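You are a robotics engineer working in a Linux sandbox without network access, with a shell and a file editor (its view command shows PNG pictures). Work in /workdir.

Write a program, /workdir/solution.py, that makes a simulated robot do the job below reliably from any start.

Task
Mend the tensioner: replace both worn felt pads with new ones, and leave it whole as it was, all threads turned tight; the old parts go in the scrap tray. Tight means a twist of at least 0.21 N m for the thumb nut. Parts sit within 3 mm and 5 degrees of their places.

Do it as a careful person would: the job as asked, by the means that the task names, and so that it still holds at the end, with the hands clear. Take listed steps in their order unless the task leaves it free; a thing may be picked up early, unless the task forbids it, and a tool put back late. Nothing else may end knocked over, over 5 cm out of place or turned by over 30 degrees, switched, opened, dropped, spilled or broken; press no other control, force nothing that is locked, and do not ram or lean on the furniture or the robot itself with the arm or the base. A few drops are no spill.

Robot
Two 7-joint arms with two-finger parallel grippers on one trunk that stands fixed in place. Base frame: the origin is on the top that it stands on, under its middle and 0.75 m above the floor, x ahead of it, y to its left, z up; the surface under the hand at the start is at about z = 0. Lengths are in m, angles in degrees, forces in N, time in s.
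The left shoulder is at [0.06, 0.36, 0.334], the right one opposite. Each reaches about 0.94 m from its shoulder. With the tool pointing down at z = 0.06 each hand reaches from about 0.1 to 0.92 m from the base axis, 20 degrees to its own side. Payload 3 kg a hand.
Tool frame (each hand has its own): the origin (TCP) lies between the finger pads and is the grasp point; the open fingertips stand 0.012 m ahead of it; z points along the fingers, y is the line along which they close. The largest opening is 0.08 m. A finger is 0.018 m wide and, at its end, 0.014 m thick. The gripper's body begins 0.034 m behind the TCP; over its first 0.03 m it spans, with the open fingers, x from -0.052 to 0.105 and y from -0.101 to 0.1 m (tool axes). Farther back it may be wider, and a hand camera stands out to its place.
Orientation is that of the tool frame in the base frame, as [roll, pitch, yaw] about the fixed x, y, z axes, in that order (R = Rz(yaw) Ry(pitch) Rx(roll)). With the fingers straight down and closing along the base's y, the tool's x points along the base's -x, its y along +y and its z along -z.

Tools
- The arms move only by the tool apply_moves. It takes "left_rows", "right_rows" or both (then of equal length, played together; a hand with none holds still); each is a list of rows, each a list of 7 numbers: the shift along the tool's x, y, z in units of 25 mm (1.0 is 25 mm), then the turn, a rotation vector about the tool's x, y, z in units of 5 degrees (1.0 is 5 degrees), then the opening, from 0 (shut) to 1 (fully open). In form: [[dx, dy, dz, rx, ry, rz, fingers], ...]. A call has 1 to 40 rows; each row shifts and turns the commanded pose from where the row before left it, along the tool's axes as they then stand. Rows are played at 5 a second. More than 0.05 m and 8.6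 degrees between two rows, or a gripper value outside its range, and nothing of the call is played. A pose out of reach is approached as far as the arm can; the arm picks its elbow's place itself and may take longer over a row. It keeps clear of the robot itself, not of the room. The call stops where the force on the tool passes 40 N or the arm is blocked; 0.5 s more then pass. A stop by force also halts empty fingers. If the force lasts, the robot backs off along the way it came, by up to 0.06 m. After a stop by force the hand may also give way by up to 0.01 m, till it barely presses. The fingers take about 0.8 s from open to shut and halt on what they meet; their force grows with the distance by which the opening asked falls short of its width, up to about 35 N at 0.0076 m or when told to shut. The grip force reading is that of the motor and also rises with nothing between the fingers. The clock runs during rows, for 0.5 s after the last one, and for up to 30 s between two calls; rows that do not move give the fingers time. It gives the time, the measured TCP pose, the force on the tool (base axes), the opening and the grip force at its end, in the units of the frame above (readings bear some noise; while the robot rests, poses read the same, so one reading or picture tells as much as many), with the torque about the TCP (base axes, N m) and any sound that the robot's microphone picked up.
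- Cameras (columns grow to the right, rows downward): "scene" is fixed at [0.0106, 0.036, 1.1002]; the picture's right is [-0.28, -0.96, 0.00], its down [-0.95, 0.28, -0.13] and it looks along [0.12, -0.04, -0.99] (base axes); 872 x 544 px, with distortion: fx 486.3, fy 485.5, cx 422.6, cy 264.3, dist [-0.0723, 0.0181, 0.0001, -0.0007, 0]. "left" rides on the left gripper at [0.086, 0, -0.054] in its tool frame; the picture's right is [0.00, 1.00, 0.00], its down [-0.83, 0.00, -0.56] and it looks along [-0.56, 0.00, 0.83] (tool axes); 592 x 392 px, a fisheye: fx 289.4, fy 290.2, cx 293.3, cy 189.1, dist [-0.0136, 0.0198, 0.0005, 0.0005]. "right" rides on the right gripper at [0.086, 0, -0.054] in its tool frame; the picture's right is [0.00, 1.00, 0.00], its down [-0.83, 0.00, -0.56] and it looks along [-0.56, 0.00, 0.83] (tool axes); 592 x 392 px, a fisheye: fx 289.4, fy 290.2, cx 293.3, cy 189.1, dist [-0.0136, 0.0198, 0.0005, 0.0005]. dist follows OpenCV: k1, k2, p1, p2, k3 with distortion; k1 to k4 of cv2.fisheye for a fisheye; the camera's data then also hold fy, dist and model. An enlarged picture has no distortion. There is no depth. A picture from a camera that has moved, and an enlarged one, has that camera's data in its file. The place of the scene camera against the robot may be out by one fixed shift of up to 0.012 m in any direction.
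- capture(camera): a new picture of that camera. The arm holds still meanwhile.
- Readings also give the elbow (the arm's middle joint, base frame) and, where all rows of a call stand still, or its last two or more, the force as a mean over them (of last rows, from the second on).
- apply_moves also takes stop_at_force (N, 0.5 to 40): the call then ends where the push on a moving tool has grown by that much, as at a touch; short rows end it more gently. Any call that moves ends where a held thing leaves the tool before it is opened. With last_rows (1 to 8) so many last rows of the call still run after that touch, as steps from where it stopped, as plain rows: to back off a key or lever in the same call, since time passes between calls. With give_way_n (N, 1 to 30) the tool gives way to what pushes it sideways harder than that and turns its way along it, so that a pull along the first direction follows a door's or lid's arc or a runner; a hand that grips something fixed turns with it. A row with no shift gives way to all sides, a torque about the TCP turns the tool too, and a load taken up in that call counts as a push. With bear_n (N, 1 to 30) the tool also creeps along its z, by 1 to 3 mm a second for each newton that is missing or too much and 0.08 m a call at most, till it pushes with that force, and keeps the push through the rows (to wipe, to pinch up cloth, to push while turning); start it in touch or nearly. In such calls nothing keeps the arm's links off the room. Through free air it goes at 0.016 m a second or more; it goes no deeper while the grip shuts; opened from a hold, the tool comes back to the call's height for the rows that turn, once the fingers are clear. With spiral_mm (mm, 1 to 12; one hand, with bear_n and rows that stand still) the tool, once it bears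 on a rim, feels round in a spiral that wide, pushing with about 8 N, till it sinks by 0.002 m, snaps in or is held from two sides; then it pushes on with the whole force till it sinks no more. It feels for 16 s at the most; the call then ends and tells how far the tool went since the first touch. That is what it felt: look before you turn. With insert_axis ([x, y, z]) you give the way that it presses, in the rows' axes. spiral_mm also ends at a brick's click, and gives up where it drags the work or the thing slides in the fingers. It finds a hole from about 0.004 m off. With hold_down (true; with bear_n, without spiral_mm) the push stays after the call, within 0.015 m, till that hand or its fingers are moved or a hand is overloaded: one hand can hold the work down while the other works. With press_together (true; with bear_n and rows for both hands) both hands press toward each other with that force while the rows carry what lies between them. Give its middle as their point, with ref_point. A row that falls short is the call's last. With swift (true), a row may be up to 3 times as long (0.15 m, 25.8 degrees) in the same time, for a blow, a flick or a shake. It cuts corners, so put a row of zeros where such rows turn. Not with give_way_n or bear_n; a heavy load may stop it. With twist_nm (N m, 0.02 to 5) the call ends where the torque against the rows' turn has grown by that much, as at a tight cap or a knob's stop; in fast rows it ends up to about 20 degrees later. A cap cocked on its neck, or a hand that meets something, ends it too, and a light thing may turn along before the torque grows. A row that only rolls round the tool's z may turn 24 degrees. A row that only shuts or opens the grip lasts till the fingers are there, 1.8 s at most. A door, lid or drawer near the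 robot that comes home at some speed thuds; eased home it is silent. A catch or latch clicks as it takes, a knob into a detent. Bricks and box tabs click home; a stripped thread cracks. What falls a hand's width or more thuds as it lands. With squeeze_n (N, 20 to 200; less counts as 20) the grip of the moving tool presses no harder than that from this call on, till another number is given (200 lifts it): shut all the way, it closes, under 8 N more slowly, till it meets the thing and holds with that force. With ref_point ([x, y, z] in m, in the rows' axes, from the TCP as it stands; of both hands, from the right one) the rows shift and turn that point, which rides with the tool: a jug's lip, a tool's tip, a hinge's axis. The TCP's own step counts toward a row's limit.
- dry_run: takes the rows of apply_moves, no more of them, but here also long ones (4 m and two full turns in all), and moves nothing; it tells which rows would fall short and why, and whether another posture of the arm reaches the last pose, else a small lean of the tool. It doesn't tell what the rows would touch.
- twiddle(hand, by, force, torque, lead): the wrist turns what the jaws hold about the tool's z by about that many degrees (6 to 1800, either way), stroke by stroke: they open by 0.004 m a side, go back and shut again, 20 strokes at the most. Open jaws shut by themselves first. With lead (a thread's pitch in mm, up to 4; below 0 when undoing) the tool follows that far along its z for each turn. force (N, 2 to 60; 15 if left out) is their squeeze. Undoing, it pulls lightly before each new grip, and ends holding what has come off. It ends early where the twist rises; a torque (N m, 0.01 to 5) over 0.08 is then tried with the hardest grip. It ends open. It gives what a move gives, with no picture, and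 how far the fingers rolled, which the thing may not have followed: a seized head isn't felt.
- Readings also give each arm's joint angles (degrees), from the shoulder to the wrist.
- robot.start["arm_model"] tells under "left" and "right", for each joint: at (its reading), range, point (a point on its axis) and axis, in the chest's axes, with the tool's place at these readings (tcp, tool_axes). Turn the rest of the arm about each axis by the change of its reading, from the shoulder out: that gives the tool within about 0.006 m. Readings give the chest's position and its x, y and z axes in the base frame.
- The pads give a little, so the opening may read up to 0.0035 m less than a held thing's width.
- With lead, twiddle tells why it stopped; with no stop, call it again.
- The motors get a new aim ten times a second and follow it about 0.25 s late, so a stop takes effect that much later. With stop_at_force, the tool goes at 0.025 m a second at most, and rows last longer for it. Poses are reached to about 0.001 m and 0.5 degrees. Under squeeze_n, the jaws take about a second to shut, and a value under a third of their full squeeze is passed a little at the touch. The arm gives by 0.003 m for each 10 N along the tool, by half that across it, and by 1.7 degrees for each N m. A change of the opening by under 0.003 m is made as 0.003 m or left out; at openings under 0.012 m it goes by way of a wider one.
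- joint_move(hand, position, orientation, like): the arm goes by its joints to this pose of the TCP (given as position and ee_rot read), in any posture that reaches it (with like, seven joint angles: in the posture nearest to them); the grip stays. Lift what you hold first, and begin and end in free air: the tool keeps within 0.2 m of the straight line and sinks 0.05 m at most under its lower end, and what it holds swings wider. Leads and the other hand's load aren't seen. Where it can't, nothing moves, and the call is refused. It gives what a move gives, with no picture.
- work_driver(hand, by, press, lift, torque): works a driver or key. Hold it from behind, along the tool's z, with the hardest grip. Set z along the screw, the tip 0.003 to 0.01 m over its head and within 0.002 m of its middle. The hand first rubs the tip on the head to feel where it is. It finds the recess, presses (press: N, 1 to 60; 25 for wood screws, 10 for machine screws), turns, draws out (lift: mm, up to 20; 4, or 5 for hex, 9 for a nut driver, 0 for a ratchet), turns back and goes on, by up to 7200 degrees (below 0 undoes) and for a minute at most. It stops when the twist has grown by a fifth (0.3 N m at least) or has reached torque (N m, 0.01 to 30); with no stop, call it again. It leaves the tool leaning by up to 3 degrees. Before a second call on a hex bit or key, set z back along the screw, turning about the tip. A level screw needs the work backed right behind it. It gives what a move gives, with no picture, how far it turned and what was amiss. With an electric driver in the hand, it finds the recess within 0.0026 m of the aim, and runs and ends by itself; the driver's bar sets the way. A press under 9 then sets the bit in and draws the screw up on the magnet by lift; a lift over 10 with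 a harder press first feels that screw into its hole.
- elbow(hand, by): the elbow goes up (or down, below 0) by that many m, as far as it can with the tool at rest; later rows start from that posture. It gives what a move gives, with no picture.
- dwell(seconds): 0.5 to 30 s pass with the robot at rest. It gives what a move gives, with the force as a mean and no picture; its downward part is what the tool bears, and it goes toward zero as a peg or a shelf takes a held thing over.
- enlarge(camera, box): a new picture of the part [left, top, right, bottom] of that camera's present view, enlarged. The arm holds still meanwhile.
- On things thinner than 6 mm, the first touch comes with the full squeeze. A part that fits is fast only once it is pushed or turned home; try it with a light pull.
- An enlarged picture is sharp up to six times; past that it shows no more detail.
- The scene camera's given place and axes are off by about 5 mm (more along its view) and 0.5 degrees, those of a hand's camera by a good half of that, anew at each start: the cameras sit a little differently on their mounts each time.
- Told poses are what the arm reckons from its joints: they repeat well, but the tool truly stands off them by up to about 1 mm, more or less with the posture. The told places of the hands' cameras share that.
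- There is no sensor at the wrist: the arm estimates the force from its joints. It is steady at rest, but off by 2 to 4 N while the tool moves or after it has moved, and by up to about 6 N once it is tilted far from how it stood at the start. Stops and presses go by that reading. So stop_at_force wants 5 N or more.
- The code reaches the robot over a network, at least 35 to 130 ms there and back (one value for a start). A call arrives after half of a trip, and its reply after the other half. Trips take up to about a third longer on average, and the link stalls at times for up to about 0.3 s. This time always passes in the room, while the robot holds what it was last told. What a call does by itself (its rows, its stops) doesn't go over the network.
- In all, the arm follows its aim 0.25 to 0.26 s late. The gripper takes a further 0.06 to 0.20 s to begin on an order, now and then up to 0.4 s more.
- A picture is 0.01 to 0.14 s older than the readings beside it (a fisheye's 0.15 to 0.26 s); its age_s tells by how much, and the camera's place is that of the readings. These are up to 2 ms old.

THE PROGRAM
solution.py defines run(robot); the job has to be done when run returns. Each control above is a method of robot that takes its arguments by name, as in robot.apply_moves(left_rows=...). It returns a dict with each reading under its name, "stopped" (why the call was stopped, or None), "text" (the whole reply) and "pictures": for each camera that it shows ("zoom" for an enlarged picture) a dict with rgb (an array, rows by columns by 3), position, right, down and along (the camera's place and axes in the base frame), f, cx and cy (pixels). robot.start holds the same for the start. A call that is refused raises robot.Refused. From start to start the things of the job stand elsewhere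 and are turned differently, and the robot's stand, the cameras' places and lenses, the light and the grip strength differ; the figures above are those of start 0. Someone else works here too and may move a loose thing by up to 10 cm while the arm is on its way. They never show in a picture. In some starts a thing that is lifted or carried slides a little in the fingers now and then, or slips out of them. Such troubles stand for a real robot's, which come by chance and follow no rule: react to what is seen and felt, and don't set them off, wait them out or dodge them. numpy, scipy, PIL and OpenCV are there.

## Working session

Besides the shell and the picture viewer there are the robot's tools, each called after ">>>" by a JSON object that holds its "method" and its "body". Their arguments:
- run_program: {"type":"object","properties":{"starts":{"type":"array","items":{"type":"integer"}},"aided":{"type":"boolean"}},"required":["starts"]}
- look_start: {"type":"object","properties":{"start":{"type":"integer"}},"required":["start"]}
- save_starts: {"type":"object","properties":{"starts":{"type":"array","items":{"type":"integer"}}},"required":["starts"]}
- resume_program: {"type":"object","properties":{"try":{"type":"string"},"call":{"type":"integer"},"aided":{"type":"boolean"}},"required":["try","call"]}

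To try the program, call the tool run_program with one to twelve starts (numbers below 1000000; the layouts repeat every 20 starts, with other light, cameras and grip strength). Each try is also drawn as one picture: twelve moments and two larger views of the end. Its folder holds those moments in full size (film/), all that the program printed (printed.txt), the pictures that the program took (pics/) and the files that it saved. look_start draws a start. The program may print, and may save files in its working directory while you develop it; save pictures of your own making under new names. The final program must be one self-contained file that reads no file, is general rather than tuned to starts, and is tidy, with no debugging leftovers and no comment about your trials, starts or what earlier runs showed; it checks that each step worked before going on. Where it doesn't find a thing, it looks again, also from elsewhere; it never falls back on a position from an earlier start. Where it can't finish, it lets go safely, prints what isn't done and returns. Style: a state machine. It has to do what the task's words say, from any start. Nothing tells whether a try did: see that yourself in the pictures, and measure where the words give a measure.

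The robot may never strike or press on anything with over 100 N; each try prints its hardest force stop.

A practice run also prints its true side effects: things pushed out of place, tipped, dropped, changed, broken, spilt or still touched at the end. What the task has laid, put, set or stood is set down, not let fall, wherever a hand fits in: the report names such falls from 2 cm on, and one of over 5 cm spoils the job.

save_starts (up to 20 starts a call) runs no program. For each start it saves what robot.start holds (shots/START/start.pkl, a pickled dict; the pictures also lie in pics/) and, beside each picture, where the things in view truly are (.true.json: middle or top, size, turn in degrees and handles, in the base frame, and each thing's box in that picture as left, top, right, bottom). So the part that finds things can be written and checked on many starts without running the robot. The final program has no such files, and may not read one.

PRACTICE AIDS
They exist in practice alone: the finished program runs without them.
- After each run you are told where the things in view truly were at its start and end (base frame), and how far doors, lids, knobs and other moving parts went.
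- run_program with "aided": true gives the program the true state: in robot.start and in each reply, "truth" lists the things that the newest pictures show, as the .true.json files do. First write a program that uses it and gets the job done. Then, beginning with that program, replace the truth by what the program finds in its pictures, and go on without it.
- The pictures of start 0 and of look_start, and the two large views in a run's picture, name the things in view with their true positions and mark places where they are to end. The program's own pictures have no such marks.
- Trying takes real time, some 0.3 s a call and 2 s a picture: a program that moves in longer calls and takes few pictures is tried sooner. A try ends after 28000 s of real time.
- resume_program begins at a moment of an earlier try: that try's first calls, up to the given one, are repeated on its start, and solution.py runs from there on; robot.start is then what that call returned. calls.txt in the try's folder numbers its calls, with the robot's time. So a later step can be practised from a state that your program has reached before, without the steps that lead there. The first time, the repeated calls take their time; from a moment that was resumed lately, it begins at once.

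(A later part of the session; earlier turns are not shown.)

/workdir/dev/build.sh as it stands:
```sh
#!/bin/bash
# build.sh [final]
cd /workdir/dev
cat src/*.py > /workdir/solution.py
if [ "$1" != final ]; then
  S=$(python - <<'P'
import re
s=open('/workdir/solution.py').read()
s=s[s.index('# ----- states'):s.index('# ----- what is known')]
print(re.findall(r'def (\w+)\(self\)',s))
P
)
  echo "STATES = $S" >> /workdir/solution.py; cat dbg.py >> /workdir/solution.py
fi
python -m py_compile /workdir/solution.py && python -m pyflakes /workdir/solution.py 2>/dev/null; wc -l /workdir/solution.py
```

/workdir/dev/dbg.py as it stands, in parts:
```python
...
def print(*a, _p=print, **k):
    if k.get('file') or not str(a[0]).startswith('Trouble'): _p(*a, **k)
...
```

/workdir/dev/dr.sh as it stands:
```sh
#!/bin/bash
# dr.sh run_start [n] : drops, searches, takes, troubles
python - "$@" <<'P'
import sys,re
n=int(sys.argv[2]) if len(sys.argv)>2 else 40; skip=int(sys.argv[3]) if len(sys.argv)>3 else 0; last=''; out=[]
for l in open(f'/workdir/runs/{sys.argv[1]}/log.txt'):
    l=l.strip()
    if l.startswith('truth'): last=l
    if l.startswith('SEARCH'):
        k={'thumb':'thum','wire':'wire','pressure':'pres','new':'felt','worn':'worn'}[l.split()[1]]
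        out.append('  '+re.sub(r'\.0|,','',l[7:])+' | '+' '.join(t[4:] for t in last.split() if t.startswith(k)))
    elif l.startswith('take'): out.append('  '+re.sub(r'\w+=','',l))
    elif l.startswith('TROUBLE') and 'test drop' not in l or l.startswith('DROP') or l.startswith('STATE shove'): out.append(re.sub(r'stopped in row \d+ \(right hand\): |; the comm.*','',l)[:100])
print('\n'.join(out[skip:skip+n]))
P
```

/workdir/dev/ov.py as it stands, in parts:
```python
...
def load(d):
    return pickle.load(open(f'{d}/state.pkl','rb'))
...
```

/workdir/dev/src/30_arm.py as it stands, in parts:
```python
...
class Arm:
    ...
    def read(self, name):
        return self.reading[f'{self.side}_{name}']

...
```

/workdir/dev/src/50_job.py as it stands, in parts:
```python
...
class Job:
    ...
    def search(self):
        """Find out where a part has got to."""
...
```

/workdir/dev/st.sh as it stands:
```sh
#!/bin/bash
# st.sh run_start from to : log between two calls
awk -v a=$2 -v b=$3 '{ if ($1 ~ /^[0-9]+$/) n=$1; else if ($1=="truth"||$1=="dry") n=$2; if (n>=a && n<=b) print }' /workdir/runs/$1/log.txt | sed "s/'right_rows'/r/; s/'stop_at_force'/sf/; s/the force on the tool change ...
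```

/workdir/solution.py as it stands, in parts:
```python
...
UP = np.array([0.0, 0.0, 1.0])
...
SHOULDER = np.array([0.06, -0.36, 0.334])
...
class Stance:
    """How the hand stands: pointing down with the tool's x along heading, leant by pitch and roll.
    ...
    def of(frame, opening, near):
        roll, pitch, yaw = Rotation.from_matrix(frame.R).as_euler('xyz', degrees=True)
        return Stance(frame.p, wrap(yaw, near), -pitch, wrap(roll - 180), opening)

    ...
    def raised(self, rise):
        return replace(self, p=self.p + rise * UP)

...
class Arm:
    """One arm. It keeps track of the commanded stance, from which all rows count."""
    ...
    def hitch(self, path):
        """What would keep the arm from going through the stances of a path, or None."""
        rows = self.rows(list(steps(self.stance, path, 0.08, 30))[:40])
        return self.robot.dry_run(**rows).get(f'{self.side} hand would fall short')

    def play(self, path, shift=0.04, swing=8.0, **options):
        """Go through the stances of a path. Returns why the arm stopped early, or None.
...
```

View /workdir/runs/037_start503/film.png

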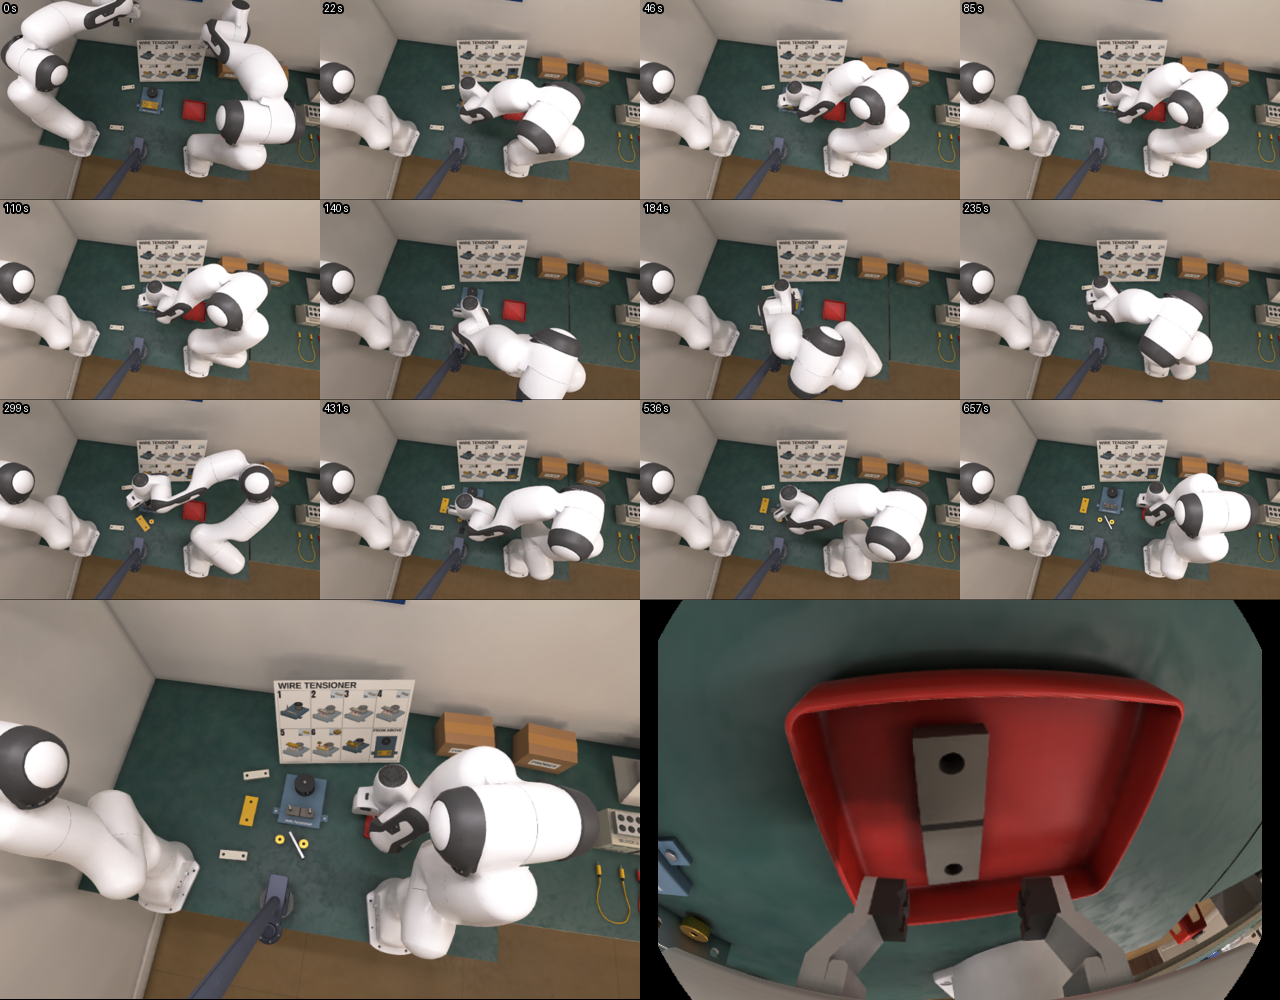

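```bash
cd /workdir/dev; for s in 505 508; do echo == $s; ./dr.sh 037_start$s 60 | cut -c1-130 | grep -v "take .* tilt 0 Grasp(0.0\|take .* tilt 0 Grasp(0, 0, 0, 0" | head -42; done; head -5 ../runs/037_start503/calls.txt | cut -c1-200
```

```text
== 505
DROP wire guard 124 far 26 side 17
  wire guard [134 138 142 146 150] sure 0.59 [210 41 16] tilt 35 bearing 110 | [210,41,16]/-70.0/143
  take wire guard tilt 35 Grasp(-0.035, 0, 19, 180, 0.005, 0.016)
TROUBLE fetch 156 the fingers did not shut on the wire guard
  wire guard [164 168 172 176 180] sure 0.59 [212 40 22] tilt 89 bearing 110 | [211,39,22]/-70.0/90
STATE shove call 180 t346 held None ['worn', 'worn', 'pressure'] ['off', 'off'] [-1, -1] loose [('wi
  wire guard [190 194 198 202 206] sure 0.64 [201 81 23] tilt 89 bearing 108 | [200,81,22]/-72.0/90
STATE shove call 206 t388 held None ['worn', 'worn', 'pressure'] ['off', 'off'] [-1, -1] loose [('wi
  wire guard [216 220 224 228 232] sure 0.67 [177 155 22] tilt 90 bearing -72 | [177,155,22]/-73.0/90
STATE shove call 232 t431 held None ['worn', 'worn', 'pressure'] ['off', 'off'] [-1, -1] loose [('wi
  wire guard [242 246 250 254 258] sure 0.63 [187 124 22] tilt 90 bearing -72 | [187,124,22]/-72.0/90
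STATE shove call 258 t473 held None ['worn', 'worn', 'pressure'] ['off', 'off'] [-1, -1] loose [('wi
  wire guard [272 276 280 284 288] sure 0.68 [200 104 22] tilt 90 bearing -85 | [200,104,22]/-85.0/90
STATE shove call 288 t514 held None ['worn', 'worn', 'pressure'] ['off', 'off'] [-1, -1] loose [('wi
  wire guard [298 302 306 310 314] sure 0.62 [173 104 23] tilt 90 bearing -85 | [172,104,22]/-85.0/90
STATE shove call 314 t550 held None ['worn', 'worn', 'pressure'] ['off', 'off'] [-1, -1] loose [('wi
  wire guard [324 328 332 336 340] sure 0.70 [202 108 22] tilt 91 bearing -86 | [201,108,22]/-86.0/90
STATE shove call 340 t589 held None ['worn', 'worn', 'pressure'] ['off', 'off'] [-1, -1] loose [('wi
  wire guard [350 354 358 362 366] sure 0.58 [152 108 4] tilt 1 bearing 96 | [201,108,22]/-86.0/90
DROP pressure plate 380 far 31 side 3
  pressure plate [390 394 398 402 406] sure 0.65 [226 32 4] tilt 179 bearing -88 | [287,30,52]/-90.0/0
DROP worn pad 422 far 39 side 3
  worn pad [432 436 440 444 448] sure 0.59 [249 33 17] tilt 179 bearing 81 | [287,30,33]/-90.0/0 [287,30,43]/-90.0/0
STATE shove call 448 t736 held None ['worn'] ['off', 'off'] [-1, -1] loose [('worn pad', [249.0, 33.
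  worn pad [458 462 466 470 474] sure 0.62 [227 -35 12] tilt 171 bearing -105 | [287,30,33]/-90.0/0 [287,30,43]/-90.0/0
  take worn pad tilt 9 Grasp(0, -30, 0, 0, 0, 0.016)
STATE shove call 492 t822 held None ['worn'] ['off', 'off'] [-1, -1] loose [('pressure plate', [226.
  new pad [499 503 507 511 515] sure 0.61 [116 101 6] tilt 174 bearing -84 | [120,102,5]/104.0/0 [292,202,5]/26.0/0
TROUBLE search 539 the arm was blocked (arm near the robot's body)
DROP new pad 562 far 55 side -6
  new pad [572 576 580 584 588] sure 0.63 [231 22 15] tilt 2 bearing 97 | [108,173,5]/96.0/0 [231,22,15]/97.0/7
  take new pad tilt 0 Grasp(-0.012, 45, 19, 180, -0.002, 0.008)
TROUBLE fetch 597 the new pad has left the fingers
  new pad [605 609 613 617 621] sure 0.64 [230 19 16] tilt 176 bearing -73 | [108,173,5]/96.0/0 [230,19,15]/107.0/6
  take new pad tilt 4 Grasp(-0.012, 30, 19, 0, 0, 0.016)
  new pad [644 648 652 656 660] sure 0.64 [361 200 6] tilt 3 bearing 1 | [108,173,5]/96.0/0 [360,200,5]/1.0/0
TROUBLE lift_off 664 the worn pad is not seen on the stack
  worn pad [672 676 680 684 688] sure 0.53 [287 30 40] tilt 11 bearing 90 | [287,30,41]/-90.0/11 [292,-238,9]/-180.0/0
  take worn pad tilt 11 Grasp(-0.024, -30, 19, 0, 0, 0.016)
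TROUBLE fetch 696 the worn pad is caught
TROUBLE recover 699 the hand is caught
  worn pad [707 711 715 719 723] sure 0.61 [288 29 33] tilt 1 bearing 90 | [288,29,33]/-90.0/0 [292,-238,9]/-180.0/0
== 508
TROUBLE lift_off 122 the held thing left the tool
  wire guard [130 134 138 142 146] sure 0.66 [287 80 60] tilt 1 bearing 90 | [287,80,60]/-90.0/0
  take wire guard tilt 0 Grasp(-0.024, -30, 0, 0, 0, 0.016)
TROUBLE fetch 152 the fingers did not shut on the wire guard
  wire guard [160 164 168 172 176] sure 0.62 [287 80 60] tilt 1 bearing 89 | [287,79,60]/-91.0/0
DROP wire guard 189 far 61 side 4
  wire guard [199 203 207 211 215] sure 0.54 [238 83 13] tilt 159 bearing 90 | [238,83,12]/-90.0/23
STATE shove call 215 t380 held None ['worn', 'worn', 'pressure'] ['off', 'off'] [-1, -1] loose [('wi
  wire guard [229 233 237 241 245] sure 0.57 [224 13 5] tilt 1 bearing 91 | [225,12,4]/-89.0/0
DROP pressure plate 260 far 25 side 7
  pressure plate [270 274 278 282 286] sure 0.36 [151 60 5] tilt 2 bearing 13 | [147,123,18]/-168.0/90
  pressure plate [290 294 298 302 306] sure 0.29 [278 80 52] tilt 179 bearing 91 | [147,123,18]/-168.0/90
TROUBLE search 306 the pressure plate is not near where it was
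DROP worn pad 325 far 7 side 11
  worn pad [335 339 343 347 351] sure 0.60 [205 115 15] tilt 92 bearing -97 | [287,80,33]/-90.0/0 [205,115,14]/-97.0/90
STATE shove call 351 t563 held None ['worn'] ['off', 'off'] [-1, -1] loose [('worn pad', [200.0, 115
  worn pad [361 365 369 373 377] sure 0.63 [210 151 14] tilt 90 bearing 83 | [287,80,33]/-90.0/0 [210,151,14]/-97.0/90
STATE shove call 377 t606 held None ['worn'] ['off', 'off'] [-1, -1] loose [('worn pad', [205.0, 151
  worn pad [387 391 395 399 403] sure 0.54 [208 116 14] tilt 97 bearing 83 | [287,80,33]/-90.0/0 [207,119,14]/-97.0/90
STATE shove call 403 t647 held None ['worn'] ['off', 'off'] [-1, -1] loose [('worn pad', [213.0, 115
  worn pad [417 421 425 429 433] sure 0.63 [211 152 14] tilt 90 bearing -97 | [287,80,33]/-90.0/0 [211,152,14]/-97.0/90
STATE shove call 433 t692 held None ['worn'] ['off', 'off'] [-1, -1] loose [('worn pad', [216.0, 152
  worn pad [443 447 451 455 459] sure 0.57 [208 114 15] tilt 90 bearing 83 | [287,80,33]/-90.0/0 [208,114,14]/-96.0/90
STATE shove call 459 t730 held None ['worn'] ['off', 'off'] [-1, -1] loose [('worn pad', [203.0, 114
  worn pad [469 473 477 481 485] sure 0.65 [215 152 14] tilt 87 bearing -100 | [287,80,33]/-90.0/0 [215,152,14]/-100.0/90
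STATE shove call 485 t768 held None ['worn'] ['off', 'off'] [-1, -1] loose [('worn pad', [220.0, 151
  worn pad [495 499 503 507 511] sure 0.59 [209 116 14] tilt 91 bearing 81 | [287,80,33]/-90.0/0 [209,115,14]/-99.0/90
STATE shove call 511 t809 held None ['worn'] ['off', 'off'] [-1, -1] loose [('worn pad', [204.0, 117
  worn pad [521 525 529 533 537] sure 0.55 [213 153 16] tilt 102 bearing -99 | [287,80,33]/-90.0/0 [215,153,14]/-99.0/90
STATE shove call 537 t853 held None ['worn'] ['off', 'off'] [-1, -1] loose [('worn pad', [208.0, 154
  worn pad [547 551 555 559 563] sure 0.58 [207 115 14] tilt 91 bearing 77 | [287,80,33]/-90.0/0 [207,116,14]/-103.0/90
STATE shove call 563 t892 held None ['worn'] ['off', 'off'] [-1, -1] loose [('worn pad', [212.0, 114
  worn pad [573 577 581 585 589] sure 0.68 [215 152 14] tilt 89 bearing -103 | [287,80,33]/-90.0/0 [215,152,14]/-103.0/90
STATE shove call 589 t927 held None ['worn'] ['off', 'off'] [-1, -1] loose [('worn pad', [220.0, 151
  worn pad [599 603 607 611 615] sure 0.47 [191 152 17] tilt 87 bearing -55 | [287,80,33]/-90.0/0 [189,151,14]/-59.0/90
STATE shove call 615 t970 held None ['worn'] ['off', 'off'] [-1, -1] loose [('worn pad', [186.0, 149
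  worn pad [625 629 633 637 641] sure 0.60 [206 127 14] tilt 91 bearing -58 | [287,80,33]/-90.0/0 [206,126,14]/-58.0/90
STATE shove call 641 t1011 held None ['worn'] ['off', 'off'] [-1, -1] loose [('worn pad', [202.0, 12
  worn pad [651 655 659 663 667] sure 0.57 [169 123 15] tilt 90 bearing 78 | [287,80,33]/-90.0/0 [169,123,14]/-103.0/90
STATE shove call 667 t1047 held None ['worn'] ['off', 'off'] [-1, -1] loose [('worn pad', [164.0, 12
  worn pad [677 681 685 689 693] sure 0.57 [169 123 14] tilt 90 bearing -103 | [287,80,33]/-90.0/0 [169,123,14]/-103.0/90
STATE shove call 693 t1086 held None ['worn'] ['off', 'off'] [-1, -1] loose [('worn pad', [164.0, 12
1 3.2 s apply_moves
2 5.6 s joint_move
3 8.4 s apply_moves
4 10.1 s apply_moves
5 10.9 s apply_moves
```

```bash
cd /workdir/runs; python - <<'P'
import glob,re,os
for d in sorted(glob.glob('0*')):
    f=d+'/log.txt'
    if not os.path.exists(f): continue
    L=open(f).read().split('\n'); st=''; takes=0; out=[]
    for i,l in enumerate(L):
        if l.startswith('STATE'): st=' '.join(l.split()[1:2]+l.split()[6:8])
        if l.strip().startswith('take') or 'STATE undo' in l: takes+=1
        if 'left the tool' in l and not l.startswith('TROUBLE'):
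            m=re.search(r'\} (\[.*?\])',l); op=re.search(r'op (\S+ \S+)',l)
            prev=[k for k in L[max(0,i-6):i] if re.match(r'\s+\d+ t',k)]
            pm=re.search(r'\} (\[.*?\])',prev[-1]) if prev else None
            out.append(f"{st} n={takes} from {pm and pm.group(1)} at {m and m.group(1)} op {op and op.group(1)}")
    if out: print(d, ' || '.join(out)[:330])
print(len([d for d in glob.glob('0*') if os.path.exists(d+'/log.txt') and open(d+'/log.txt').read().count('STATE')>25]))
P
```

```text
015_start201 lift_off None ['worn', n=2 from [286.7, -18.8, 69.0] at [286.5, -18.8, 106.6] op 0.0201 0.1
016_start201 lift_off None ['worn'] n=2 from [286.7, -19.5, 42.8] at [286.6, -19.7, 79.5] op 0.0251 5.6 || fetch None [] n=2 from [418.6, -346.4, 14.5] at [418.6, -346.4, 14.6] op 0.0251 5.7 || fetch None [] n=2 from [419.1, -329.1, 14.6] at [419.1, -329.1, 14.6] op 0.0214 24.8 || fetch None ['new'] n=2 from [373.6, 243.6, 17.3] at [373.6, 2
016_start206 lift_off None ['worn', n=2 from [286.8, 178.8, 53.3] at [286.8, 178.9, 53.3] op 0.025 6.4
019_start102 fetch None ['worn', n=0 from [372.4, 249.8, 14.6] at [372.4, 249.8, 14.6] op 0.0216 23.6
019_start110 fetch None ['worn', n=0 from [352.9, 159.1, 14.4] at [353.5, 158.1, 14.8] op 0.0244 7.9 || fetch None ['worn', n=0 from [225.3, 306.3, 15.2] at [225.3, 306.3, 15.1] op 0.0249 0.3 || fetch None ['worn', n=0 from [225.4, 306.3, 15.3] at [224.9, 306.1, 20.7] op 0.025 6.0
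019_start112 fetch None ['worn', n=0 from [228.1, 263.1, 14.3] at [228.1, 263.2, 14.3] op 0.0259 3.8
019_start114 fetch None ['worn', n=0 from [192.1, 262.9, 15.6] at [192.0, 262.9, 15.4] op 0.0231 13.1 || fetch None ['worn', n=0 from [391.6, 300.4, 14.2] at [391.9, 300.3, 14.8] op 0.0251 0.1
019_start117 fetch None ['worn', n=0 from [171.5, 251.5, 15.1] at [171.4, 251.5, 15.0] op 0.025 1.1 || fetch None ['worn', n=0 from [171.4, 251.5, 15.0] at [171.4, 251.7, 16.9] op 0.025 1.2 || set_aside new pad n=0 from [194.6, -31.5, 52.5] at [195.2, -31.6, 34.0] op 0.0246 0.1
024_start300 lift_off None ['worn'] n=2 from [287.3, 80.9, 43.9] at [287.3, 80.8, 44.0] op 0.0257 5.6
024_start301 fetch None ['new'] n=2 from [195.3, 120.2, 14.5] at [195.2, 120.2, 14.5] op 0.0255 4.3 || set_aside thumb nut n=2 from [286.5, -51.5, 120.3] at [197.0, 86.0, 120.4] op 0.0 29.1
024_start302 set_aside thumb nut n=1 from [286.0, 47.9, 119.8] at [197.5, 88.0, 120.1] op 0.0 30.0 || lift_off None ['worn'] n=2 from [286.7, 79.3, 42.4] at [286.7, 79.3, 42.4] op 0.0256 3.8 || fetch None ['new'] n=2 from [381.4, 240.5, 14.6] at [381.4, 240.5, 14.5] op 0.0248 9.8
024_start303 set_aside thumb nut n=1 from [286.7, -51.9, 119.9] at [227.5, -47.9, 120.5] op 0.0 31.3 || fetch None [] n=2 from [389.9, -179.2, 14.7] at [389.9, -179.3, 14.6] op 0.0256 4.3 || fetch None ['new'] n=2 from [118.0, 166.5, 15.6] at [118.0, 166.5, 15.5] op 0.0253 5.3
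024_start306 set_aside thumb nut n=2 from [286.8, 211.3, 119.5] at [267.6, 172.0, 119.4] op 0.0 28.6 || lift_off None ['worn'] n=2 from [287.4, 179.4, 42.7] at [287.4, 179.4, 42.7] op 0.0265 1.9 || set_aside new pad n=2 from [420.7, -237.8, 120.3] at [420.2, -224.9, 51.2] op 0.0268 3.3 || fetch None [] n=2 from [420.1, -217.1, 15.2] at [420.
024_start317 lift_off None ['worn', n=2 from [287.3, 80.4, 69.5] at [287.2, 80.7, 90.6] op 0.0328 0.1 || lift_off None ['worn'] n=2 from [287.6, 80.0, 42.6] at [287.6, 80.0, 42.7] op 0.0252 5.7 || fetch None [] n=2 from [170.0, 251.7, 15.9] at [170.0, 251.7, 15.9] op 0.0245 7.5 || fetch None ['new'] n=2 from [300.1, 327.4, 14.9] at [300.0, 3
025_start303 set_aside thumb nut n=3 from [286.5, 12.2, 119.7] at [220.5, -28.5, 119.9] op 0.0 31.0 || fetch None ['worn', n=11 from [212.6, 136.9, 39.0] at [188.3, 121.3, 114.7] op 0.0 35.1
025_start306 set_aside thumb nut n=1 from [287.3, 146.9, 119.9] at [239.8, 80.7, 119.9] op 0.0 29.1
026_start400 set_aside pressure plate n=4 from [285.8, 79.9, 120.3] at [285.8, 79.7, 263.7] op 0.0 30.6
026_start401 fetch None ['new'] n=8 from [370.2, 254.2, 14.6] at [370.1, 254.2, 14.6] op 0.0255 4.4
026_start402 fetch None ['new'] n=8 from [381.4, 240.6, 15.7] at [381.4, 240.6, 15.8] op 0.026 4.4
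026_start403 lift_off None ['worn'] n=6 from [287.2, -20.1, 42.8] at [287.2, -20.1, 42.8] op 0.0255 3.9
026_start404 fetch None [] n=7 from [92.2, 159.2, 14.8] at [92.2, 159.1, 14.7] op 0.0246 7.3 || fetch None ['new', n=10 from [135.2, -0.3, 33.8] at [134.6, 0.1, 120.0] op 0.0061 0.1
026_start405 lift_off None ['worn'] n=6 from [287.0, 30.6, 42.8] at [287.0, 30.5, 42.9] op 0.0256 4.5 || fetch None [] n=8 from [120.2, 149.6, 14.8] at [120.1, 149.7, 14.7] op 0.0255 4.2
026_start406 lift_off None ['worn', n=5 from [287.1, 180.3, 52.7] at [287.0, 180.3, 52.9] op 0.0221 20.5
027_start421 set_aside new pad n=20 from [211.1, 125.5, 52.0] at [210.9, 125.5, 20.6] op 0.0262 2.7 || fetch None [] n=22 from [221.6, -37.6, 26.5] at [229.8, -38.6, 50.7] op 0.0 29.1 || fetch None [] n=24 from [210.3, 129.1, 14.4] at [210.2, 129.1, 14.4] op 0.0254 4.7 || set_aside pressure plate n=28 from [209.9, 158.3, 49.0] at [210.6, 158
027_start424 fetch None ['new', n=27 from [160.3, 56.4, 33.4] at [159.9, 56.4, 120.2] op 0.0227 0.1 || fetch None ['new', n=30 from [176.2, 171.9, 18.9] at [175.4, 172.2, 37.3] op 0.0 29.6 || fetch None ['new', n=31 from [175.6, 171.2, 37.6] at [174.8, 171.4, 110.3] op 0.0 29.3 || set_aside thumb nut n=32 from [131.5, 120.6, 55.6] at [131.5,
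027_start427 set_aside wire guard n=7 from [181.7, 144.0, 120.1] at [225.8, 48.9, 119.8] op 0.0 31.1
029_start423 fetch None ['worn', n=2 from [191.7, -44.3, 120.5] at [213.2, -7.8, 119.7] op 0.0 27.6
034_start440 fetch None ['worn', n=1 from [285.2, 263.2, 15.1] at [285.5, 263.2, 35.2] op 0.026 0.1 || fetch None ['worn', n=2 from [285.1, 263.8, 14.5] at [285.1, 263.8, 14.4] op 0.0265 2.2
036_start440 set_aside new pad n=2 from [155.1, 136.5, 52.8] at [154.8, 136.1, 21.3] op 0.0262 2.9
036_start460 fetch None ['worn', n=3 from [59.0, 216.5, 17.0] at [59.3, 217.2, 36.1] op 0.0263 4.4
037_start501 fetch None ['worn'] n=8 from [258.1, 56.4, 27.3] at [258.1, 56.4, 27.7] op 0.0221 22.5 || fetch None [] n=12 from [216.6, 23.8, 16.7] at [215.7, 22.9, 17.7] op 0.0267 1.1 || fetch None ['new'] n=14 from [370.5, 254.3, 15.2] at [370.5, 254.3, 15.1] op 0.0257 3.8 || fit_part new pad n=15 from [286.1, -20.4, 108.0] at [286.2, -20.1
037_start502 fetch None ['worn'] n=9 from [187.2, 248.8, 14.6] at [187.2, 248.8, 14.6] op 0.0255 4.7
037_start504 fetch None ['worn'] n=8 from [92.4, 159.4, 14.6] at [92.3, 159.4, 14.5] op 0.0256 4.2 || fetch None ['new', n=17 from [162.2, 11.3, 37.5] at [161.5, 11.8, 77.8] op 0.0 26.1
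037_start505 lift_off None ['worn'] n=12 from [287.3, 30.0, 42.3] at [287.3, 29.7, 63.4] op 0.0264 2.0 || fetch None [] n=13 from [225.4, 210.6, 13.9] at [225.4, 210.5, 13.8] op 0.0256 4.0 || fetch None ['new'] n=15 from [108.3, 173.4, 14.9] at [108.3, 173.4, 14.8] op 0.0257 4.2
037_start508 lift_off None ['worn', n=3 from [286.8, 79.6, 69.7] at [287.0, 79.2, 104.5] op 0.0101 0.1 || lift_off None ['worn', n=7 from [286.7, 80.2, 52.6] at [286.7, 80.2, 52.6] op 0.0255 4.9 || fetch None ['worn'] n=10 from [436.5, -148.4, 15.0] at [436.5, -148.4, 14.9] op 0.0252 4.6 || lift_off None ['worn'] n=12 from [287.1, 80.2, 43.2
44
```

```bash
cd /workdir; ls runs/037_start502 runs/037_start502/film | head -30; python - <<'P'
import pickle,glob,numpy as np
R=[];L=[]
for f in sorted(glob.glob('/workdir/shots/*/start.pkl')):
    s=pickle.load(open(f,'rb')); R.append(s['right_position']); L.append(s['left_position'])
R=np.array(R);L=np.array(L); print(len(R),R.min(0),R.max(0),L.min(0),L.max(0))
P
./dev/dr.sh 037_start508 200 62 | cut -c1-150 | tail -28
```

```text
runs/037_start502:
calls.txt
film
film.png
log.txt
pics
printed.txt
solution.py
state.pkl

runs/037_start502/film:
00_0s.png
01_35s.png
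02_83s.png
03_121s.png
04_196s.png
05_275s.png
06_453s.png
07_626s.png
08_782s.png
09_914s.png
10_1128s.png
11_1256s.png
20 [ 0.4807 -0.314   0.2757] [0.6775 0.0551 0.3808] [0.4096 0.0961 0.2748] [0.6523 0.533  0.3809]
  new pad [943 947 951 955 959] sure 0.67 [287 223 14] tilt 91 bearing 47 | [361,269,5]/64.0/0 [308,-186,9]/-179.0/0
STATE shove call 959 t1465 held None ['worn'] ['off', 'off'] [-1, -1] loose [('new pad', [291.0, 220
  new pad [969 973 977 981 985] sure 0.64 [273 237 5] tilt 179 bearing -132 | [432,207,5]/77.0/0 [308,-186,9]/-179.0/0
TROUBLE search 985 the new pad is not near where it was
  new pad [998 1002 1006 1010 1014] sure 0.66 [432 208 5] tilt 177 bearing 76 | [432,207,5]/77.0/0 [308,-186,9]/-179.0/0
  new pad [1018 1022 1026 1030 1034] sure 0.63 [432 207 6] tilt 5 bearing -102 | [432,207,5]/77.0/0 [308,-186,9]/-179.0/0
  take new pad tilt 5 Grasp(-0.012, -45, -10, 0, 0.002, 0.016)
TROUBLE set_aside 1051 something lies where the new pad was to go
TROUBLE set_aside 1061 something lies where the new pad was to go
  take new pad tilt 0 Grasp(0, 0, 0, 0, 0, 0.016)
DROP new pad 1095 far 46 side 13
  new pad [1105 1109 1113 1117 1121] sure 0.65 [202 96 10] tilt 6 bearing 85 | [202,95,10]/85.0/174 [308,-186,9]/-179.0/0
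  take new pad tilt 6 Grasp(0, 30, 30, 180, 0.002, 0.016)
  take worn pad tilt 0 Grasp(0.0, 0.0, 0.0, 0.0, 0.0, 0.016)
```

>>> {"method": "look_start", "body": {"start": 502}}

```text
t: 0.0
left_position: [0.5006, 0.3992, 0.3106]
left_ee_rot: [-180.0, 0.0, -180.0]
left_contact_force: [0.0, 0.0, 0.0]
left_moment: [0.0, 0.0, 0.0]
left_opening: 0.0799
left_finger_force: 0.1
left_joint angles: [-5.8, -16.7, 0.7, 140.1, 0.2, 56.6, -5.3]
left_elbow: [0.0491, 0.3579, 0.66]
right_position: [0.6953, -0.0721, 0.2867]
right_ee_rot: [180.0, 0.0, 180.0]
right_contact_force: [0.0, 0.0, 0.0]
right_moment: [0.0, 0.0, 0.0]
right_opening: 0.0799
right_finger_force: 0.0
right_joint angles: [21.3, 28.9, 3.9, 84.6, -2.0, 66.6, 25.5]
right_elbow: [0.2671, -0.273, 0.5712]
chest position: [0.0001, 0.0, 0.3341]
chest axes: [[1.0, -0.0002, 0.0], [0.0002, 1.0, 0.0], [0.0, 0.0, 1.0]]
pictures: runs/038_start502/pics/000_scene.png, runs/038_start502/pics/000_right.png, runs/038_start502/pics/000_left.png
```

View /workdir/runs/037_start502/film/00_0s.png

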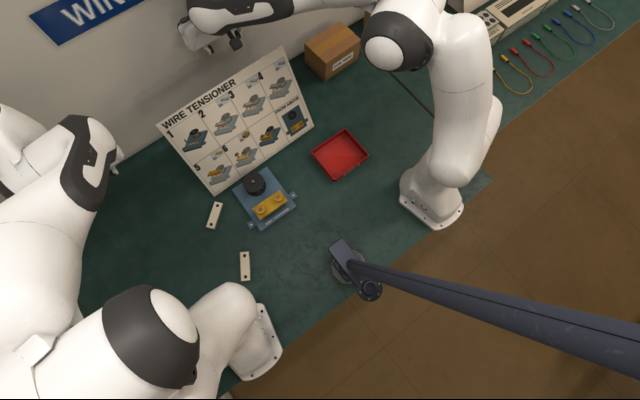

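```bash
cd /workdir/dev; ./st.sh 037_start503 368 382 "see\|truth" 330 | tail -8; ./build.sh final; cat >> ../solution.py <<'E'

def run(robot):
    arm = Arm(robot, 'right'); arm.stance = Stance.of(arm.frame, 0.0, 0)
    print(robot.start['right_joint angles'], robot.start['right_elbow'])
    print([j['range'] for j in robot.start['arm_model']['right']['joints']] if 'arm_model' in robot.start else '')
    h = arm.stance
    for name, g in dict(up=h.raised(.03), turn=replace(h, heading=h.heading-20), turn_up=replace(h, heading=h.heading-20).raised(.03), level=replace(h, roll=0, pitch=0).raised(.03), out=replace(h, p=h.p+[.02,0,.03])).items():
        print(name, (arm.hitch([g]) or 'ok')[:250])
    for by in (0.03, -0.03):
        r = robot.elbow(hand='right', by=by); print(r['right_joint angles'], r['right_position'], r['text'][-200:])
        arm.reading = r
        print(arm.play([h.raised(.02)]), arm.read('position'), arm.read('joint angles'))
E
```

```text
   dry 374 (row 11: joint 4,7 at its end (1 is at the shoulder); short by 0.031 m and 0.0 degrees; a
   dry 375 (row 6: joint 4 at its end (1 is at the shoulder); short by 0.007 m and 0.0 degrees; anoth
   dry 376 (row 11: the arm would meet the robot's body; short by 0.058 m and 0.0 degrees; another po
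   dry 377 (row 10: joint 4 at its end (1 is at the shoulder); short by 0.007 m and 0.0 degrees; anot
   dry 378 (row 7: joint 3,7 at its end (1 is at the shoulder); short by 0.02 m and 0.0 degrees; ano
   dry 379 (row 10: the arm would meet the robot's body; short by 0.017 m and 0.0 degrees; another po
   dry 380 (row 11: joint 3,7 at its end (1 is at the shoulder); short by 0.02 m and 0.0 degrees; an
   382 t565.2 {r: 14} [312.4,-278.8,119.6] [172.1,3.1,-0.3] F [-0.1,1.2,-0.7] Mz 0.11 op 0.0204 40.9  
1895 /workdir/solution.py
```

>>> {"method": "resume_program", "body": {"try": "037_start503", "call": 389, "aided": true}}

```text
start 503: the program crashed; ended at 581 s after 0 calls; force stops 0; side effects: wt worn1 is still touched; picture: runs/039_start503/film.png
truly, at the start (base frame, m): felt pad middle [0.119, 0.167, 0.005], turned -85.0 degrees; felt pad middle [0.403, 0.154, 0.005], turned -73.0 degrees; pressure plate middle [0.287, -0.02, 0.052], turned -90.0 degrees; wire guard middle [0.287, -0.02, 0.06], turned -90.0 degrees; thumb nut middle [0.287, 0.012, 0.072], turned -90.0 degrees; thumb nut middle [0.287, -0.052, 0.072], turned -90.0 degrees; worn felt pad middle [0.287, -0.02, 0.033], turned -90.0 degrees; worn felt pad middle [0.287, -0.02, 0.043], turned -90.0 degrees; scrap tray top [0.307, -0.31, 0.004], turned -90.0 degrees; leaflet middle [0.589, -0.108, 0.133], turned -80.0 degrees; stock carton middle [0.647, -0.54, 0.05], turned -87.0 degrees; scrap tray middle [0.307, -0.31, 0.014], turned -90.0 degrees
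truly, at the end (base frame, m): 
[-100.0, 2.0, 110.2, 173.8, -38.3, 14.8, -132.1] [0.139, -0.3561, 0.6511]
Traceback (most recent call last):
  File "solution.py", line 1900, in run
    print([j['range'] for j in robot.start['arm_model']['right']['joints']] if 'arm_model' in robot.start else '')
                               ~~~~~~~~~~~~~~~~~~~~~~~~~~~~~~~~~^^^^^^^^^^
KeyError: 'joints'
```

```bash
cd /workdir; sed -i "s/print(\[j\['range'\].*/print(str(robot.start['arm_model']['right'])[:900])/" solution.py
```

```text
(no output)
```

>>> {"method": "resume_program", "body": {"try": "037_start503", "call": 389, "aided": true}}

```text
start 503: the program ran to its end; ended at 589 s after 15 calls; force stops 0; side effects: wt worn1 is still touched; picture: runs/040_start503/film.png
truly, at the start (base frame, m): felt pad middle [0.119, 0.167, 0.005], turned -85.0 degrees; felt pad middle [0.403, 0.154, 0.005], turned -73.0 degrees; pressure plate middle [0.287, -0.02, 0.052], turned -90.0 degrees; wire guard middle [0.287, -0.02, 0.06], turned -90.0 degrees; thumb nut middle [0.287, 0.012, 0.072], turned -90.0 degrees; thumb nut middle [0.287, -0.052, 0.072], turned -90.0 degrees; worn felt pad middle [0.287, -0.02, 0.033], turned -90.0 degrees; worn felt pad middle [0.287, -0.02, 0.043], turned -90.0 degrees; scrap tray top [0.307, -0.31, 0.004], turned -90.0 degrees; leaflet middle [0.589, -0.108, 0.133], turned -80.0 degrees; stock carton middle [0.647, -0.54, 0.05], turned -87.0 degrees; scrap tray middle [0.307, -0.31, 0.014], turned -90.0 degrees
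truly, at the end (base frame, m): 
[-100.0, 2.0, 110.2, 173.8, -38.3, 14.8, -132.1] [0.139, -0.3561, 0.6511]
{'at': [2.11, -5.58, 0.38, 124.11, -0.01, 61.4, 2.32], 'range': [[-164.0, 164.0], [-99.0, 99.0], [-164.0, 164.0], [6.0, 174.0], [-164.0, 164.0], [-33.0, 179.0], [-209.0, 119.0]], 'point': [[0.06, -0.36, 0.0], [0.06, -0.36, 0.0], [0.0293, -0.3611, 0.3145], [0.1113, -0.3576, 0.3226], [0.4877, -0.3413, 0.2117], [0.4877, -0.3413, 0.2117], [0.5758, -0.3376, 0.1048]], 'axis': [[0.0, 0.0, 1.0], [-0.0368, 0.9993, 0.0], [-0.0972, -0.0036, 0.9953], [-0.0434, 0.9991, -0.0006], [0.8778, 0.0378, -0.4776], [-0.0434, 0.9991, -0.0007], [0.0014, -0.0007, -1.0]], 'slides': [False, False, False, False, False, False, False], 'tcp': [0.5759, -0.3376, 0.0048], 'tool_axes': [[-1.0, -0.0029, -0.0014], [-0.0029, 1.0, -0.0007], [0.0014, -0.0007, -1.0]]}
up row 1 (row 1: the arm would meet the robot's body; short by 0.03 m and 0.0 degrees; another posture of the arm reaches the last pose)
turn ok
turn_up row 1 (row 1: the arm would meet the robot's body; short by 0.029 m and 19.0 degrees; another posture of the arm reaches the last pose)
level row 1 (row 1: the arm would meet the robot's body; short by 0.03 m and 8.0 degrees; another posture of the arm reaches the last pose)
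out row 1 (row 1: the arm would meet the robot's body; short by 0.036 m and 0.0 degrees; another posture of the arm reaches the last pose)
[-100.0, 2.0, 110.2, 173.8, -38.3, 14.8, -132.1] [0.3094, -0.2856, 0.0625] bow: [0.139, -0.3561, 0.6511]
right hand out of reach, approached as far as the arm can: row 1
chest position: [-0.0002, 0.0001, 0.3339]
chest axes: [[1.0, 0.0, 0.0], [0.0, 1.0, 0.0], [0.0, 0.0, 1.0]]
the arm fell short [0.3093, -0.2856, 0.0625] [-100.0, 2.0, 110.2, 173.8, -38.3, 14.8, -132.1]
[-100.0, 2.0, 110.2, 173.8, -38.3, 14.8, -132.1] [0.3093, -0.2856, 0.0625] bow: [0.139, -0.3561, 0.6511]
right hand out of reach, approached as far as the arm can: row 1
chest position: [-0.0002, 0.0001, 0.3339]
chest axes: [[1.0, 0.0, 0.0], [0.0, 1.0, 0.0], [0.0, 0.0, 1.0]]
the arm fell short [0.3094, -0.2856, 0.0625] [-100.0, 2.0, 110.2, 173.8, -38.3, 14.8, -132.1]
```

```bash
cd /workdir/dev; ./build.sh final; cat >> ../solution.py <<'E'

def run(robot):
    arm = Arm(robot, 'right'); arm.stance = Stance.of(arm.frame, 0.0, 0)
    def opts(h):
        out = h.p - SHOULDER; out[2] = 0; out /= np.linalg.norm(out); side = np.cross(UP, out)
        return dict(up=h.raised(.02), tm=replace(h, heading=h.heading-15), tp=replace(h, heading=h.heading+15), level=replace(h, roll=0, pitch=0), out=replace(h, p=h.p+.015*out), l=replace(h, p=h.p+.015*side), r=replace(h, p=h.p-.015*side),
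          pp=replace(h, pitch=h.pitch+6), pm=replace(h, pitch=h.pitch-6), rp=replace(h, roll=h.roll+6), rm=replace(h, roll=h.roll-6))
    for k in range(4):
        o = opts(arm.stance); ok = [n for n, g in o.items() if not arm.hitch([g])]
        print(ok)
        if not ok: break
        print(ok[0], arm.play([o[ok[0]]]), arm.read('position'), arm.read('joint angles'))
E
```

```text
1895 /workdir/solution.py
```

>>> {"method": "resume_program", "body": {"try": "037_start503", "call": 389, "aided": true}}

```text
start 503: the program ran to its end; ended at 586 s after 48 calls; force stops 0; side effects: wt worn1 is still touched; picture: runs/041_start503/film.png
truly, at the start (base frame, m): felt pad middle [0.119, 0.167, 0.005], turned -85.0 degrees; felt pad middle [0.403, 0.154, 0.005], turned -73.0 degrees; pressure plate middle [0.287, -0.02, 0.052], turned -90.0 degrees; wire guard middle [0.287, -0.02, 0.06], turned -90.0 degrees; thumb nut middle [0.287, 0.012, 0.072], turned -90.0 degrees; thumb nut middle [0.287, -0.052, 0.072], turned -90.0 degrees; worn felt pad middle [0.287, -0.02, 0.033], turned -90.0 degrees; worn felt pad middle [0.287, -0.02, 0.043], turned -90.0 degrees; scrap tray top [0.307, -0.31, 0.004], turned -90.0 degrees; leaflet middle [0.589, -0.108, 0.133], turned -80.0 degrees; stock carton middle [0.647, -0.54, 0.05], turned -87.0 degrees; scrap tray middle [0.307, -0.31, 0.014], turned -90.0 degrees
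truly, at the end (base frame, m): 
['tm', 'out', 'l', 'r', 'pm', 'rm']
tm None [0.3097, -0.2859, 0.0617] [-97.5, 1.8, 109.0, 173.8, -28.7, 15.2, -125.3]
['tm', 'tp', 'out', 'l', 'r', 'pm', 'rm']
tm None [0.3093, -0.2865, 0.0616] [-95.7, 2.2, 107.6, 173.9, -21.5, 15.7, -117.1]
['up', 'tm', 'tp', 'out', 'l', 'r', 'pm', 'rm']
up None [0.3099, -0.2868, 0.0813] [-105.5, 14.0, 110.1, 172.7, -42.8, 26.3, -103.3]
['up', 'tm', 'tp', 'out', 'l', 'r', 'pp', 'pm', 'rm']
up None [0.3087, -0.2863, 0.1022] [-112.2, 22.9, 115.6, 172.8, -46.9, 35.1, -100.5]
```

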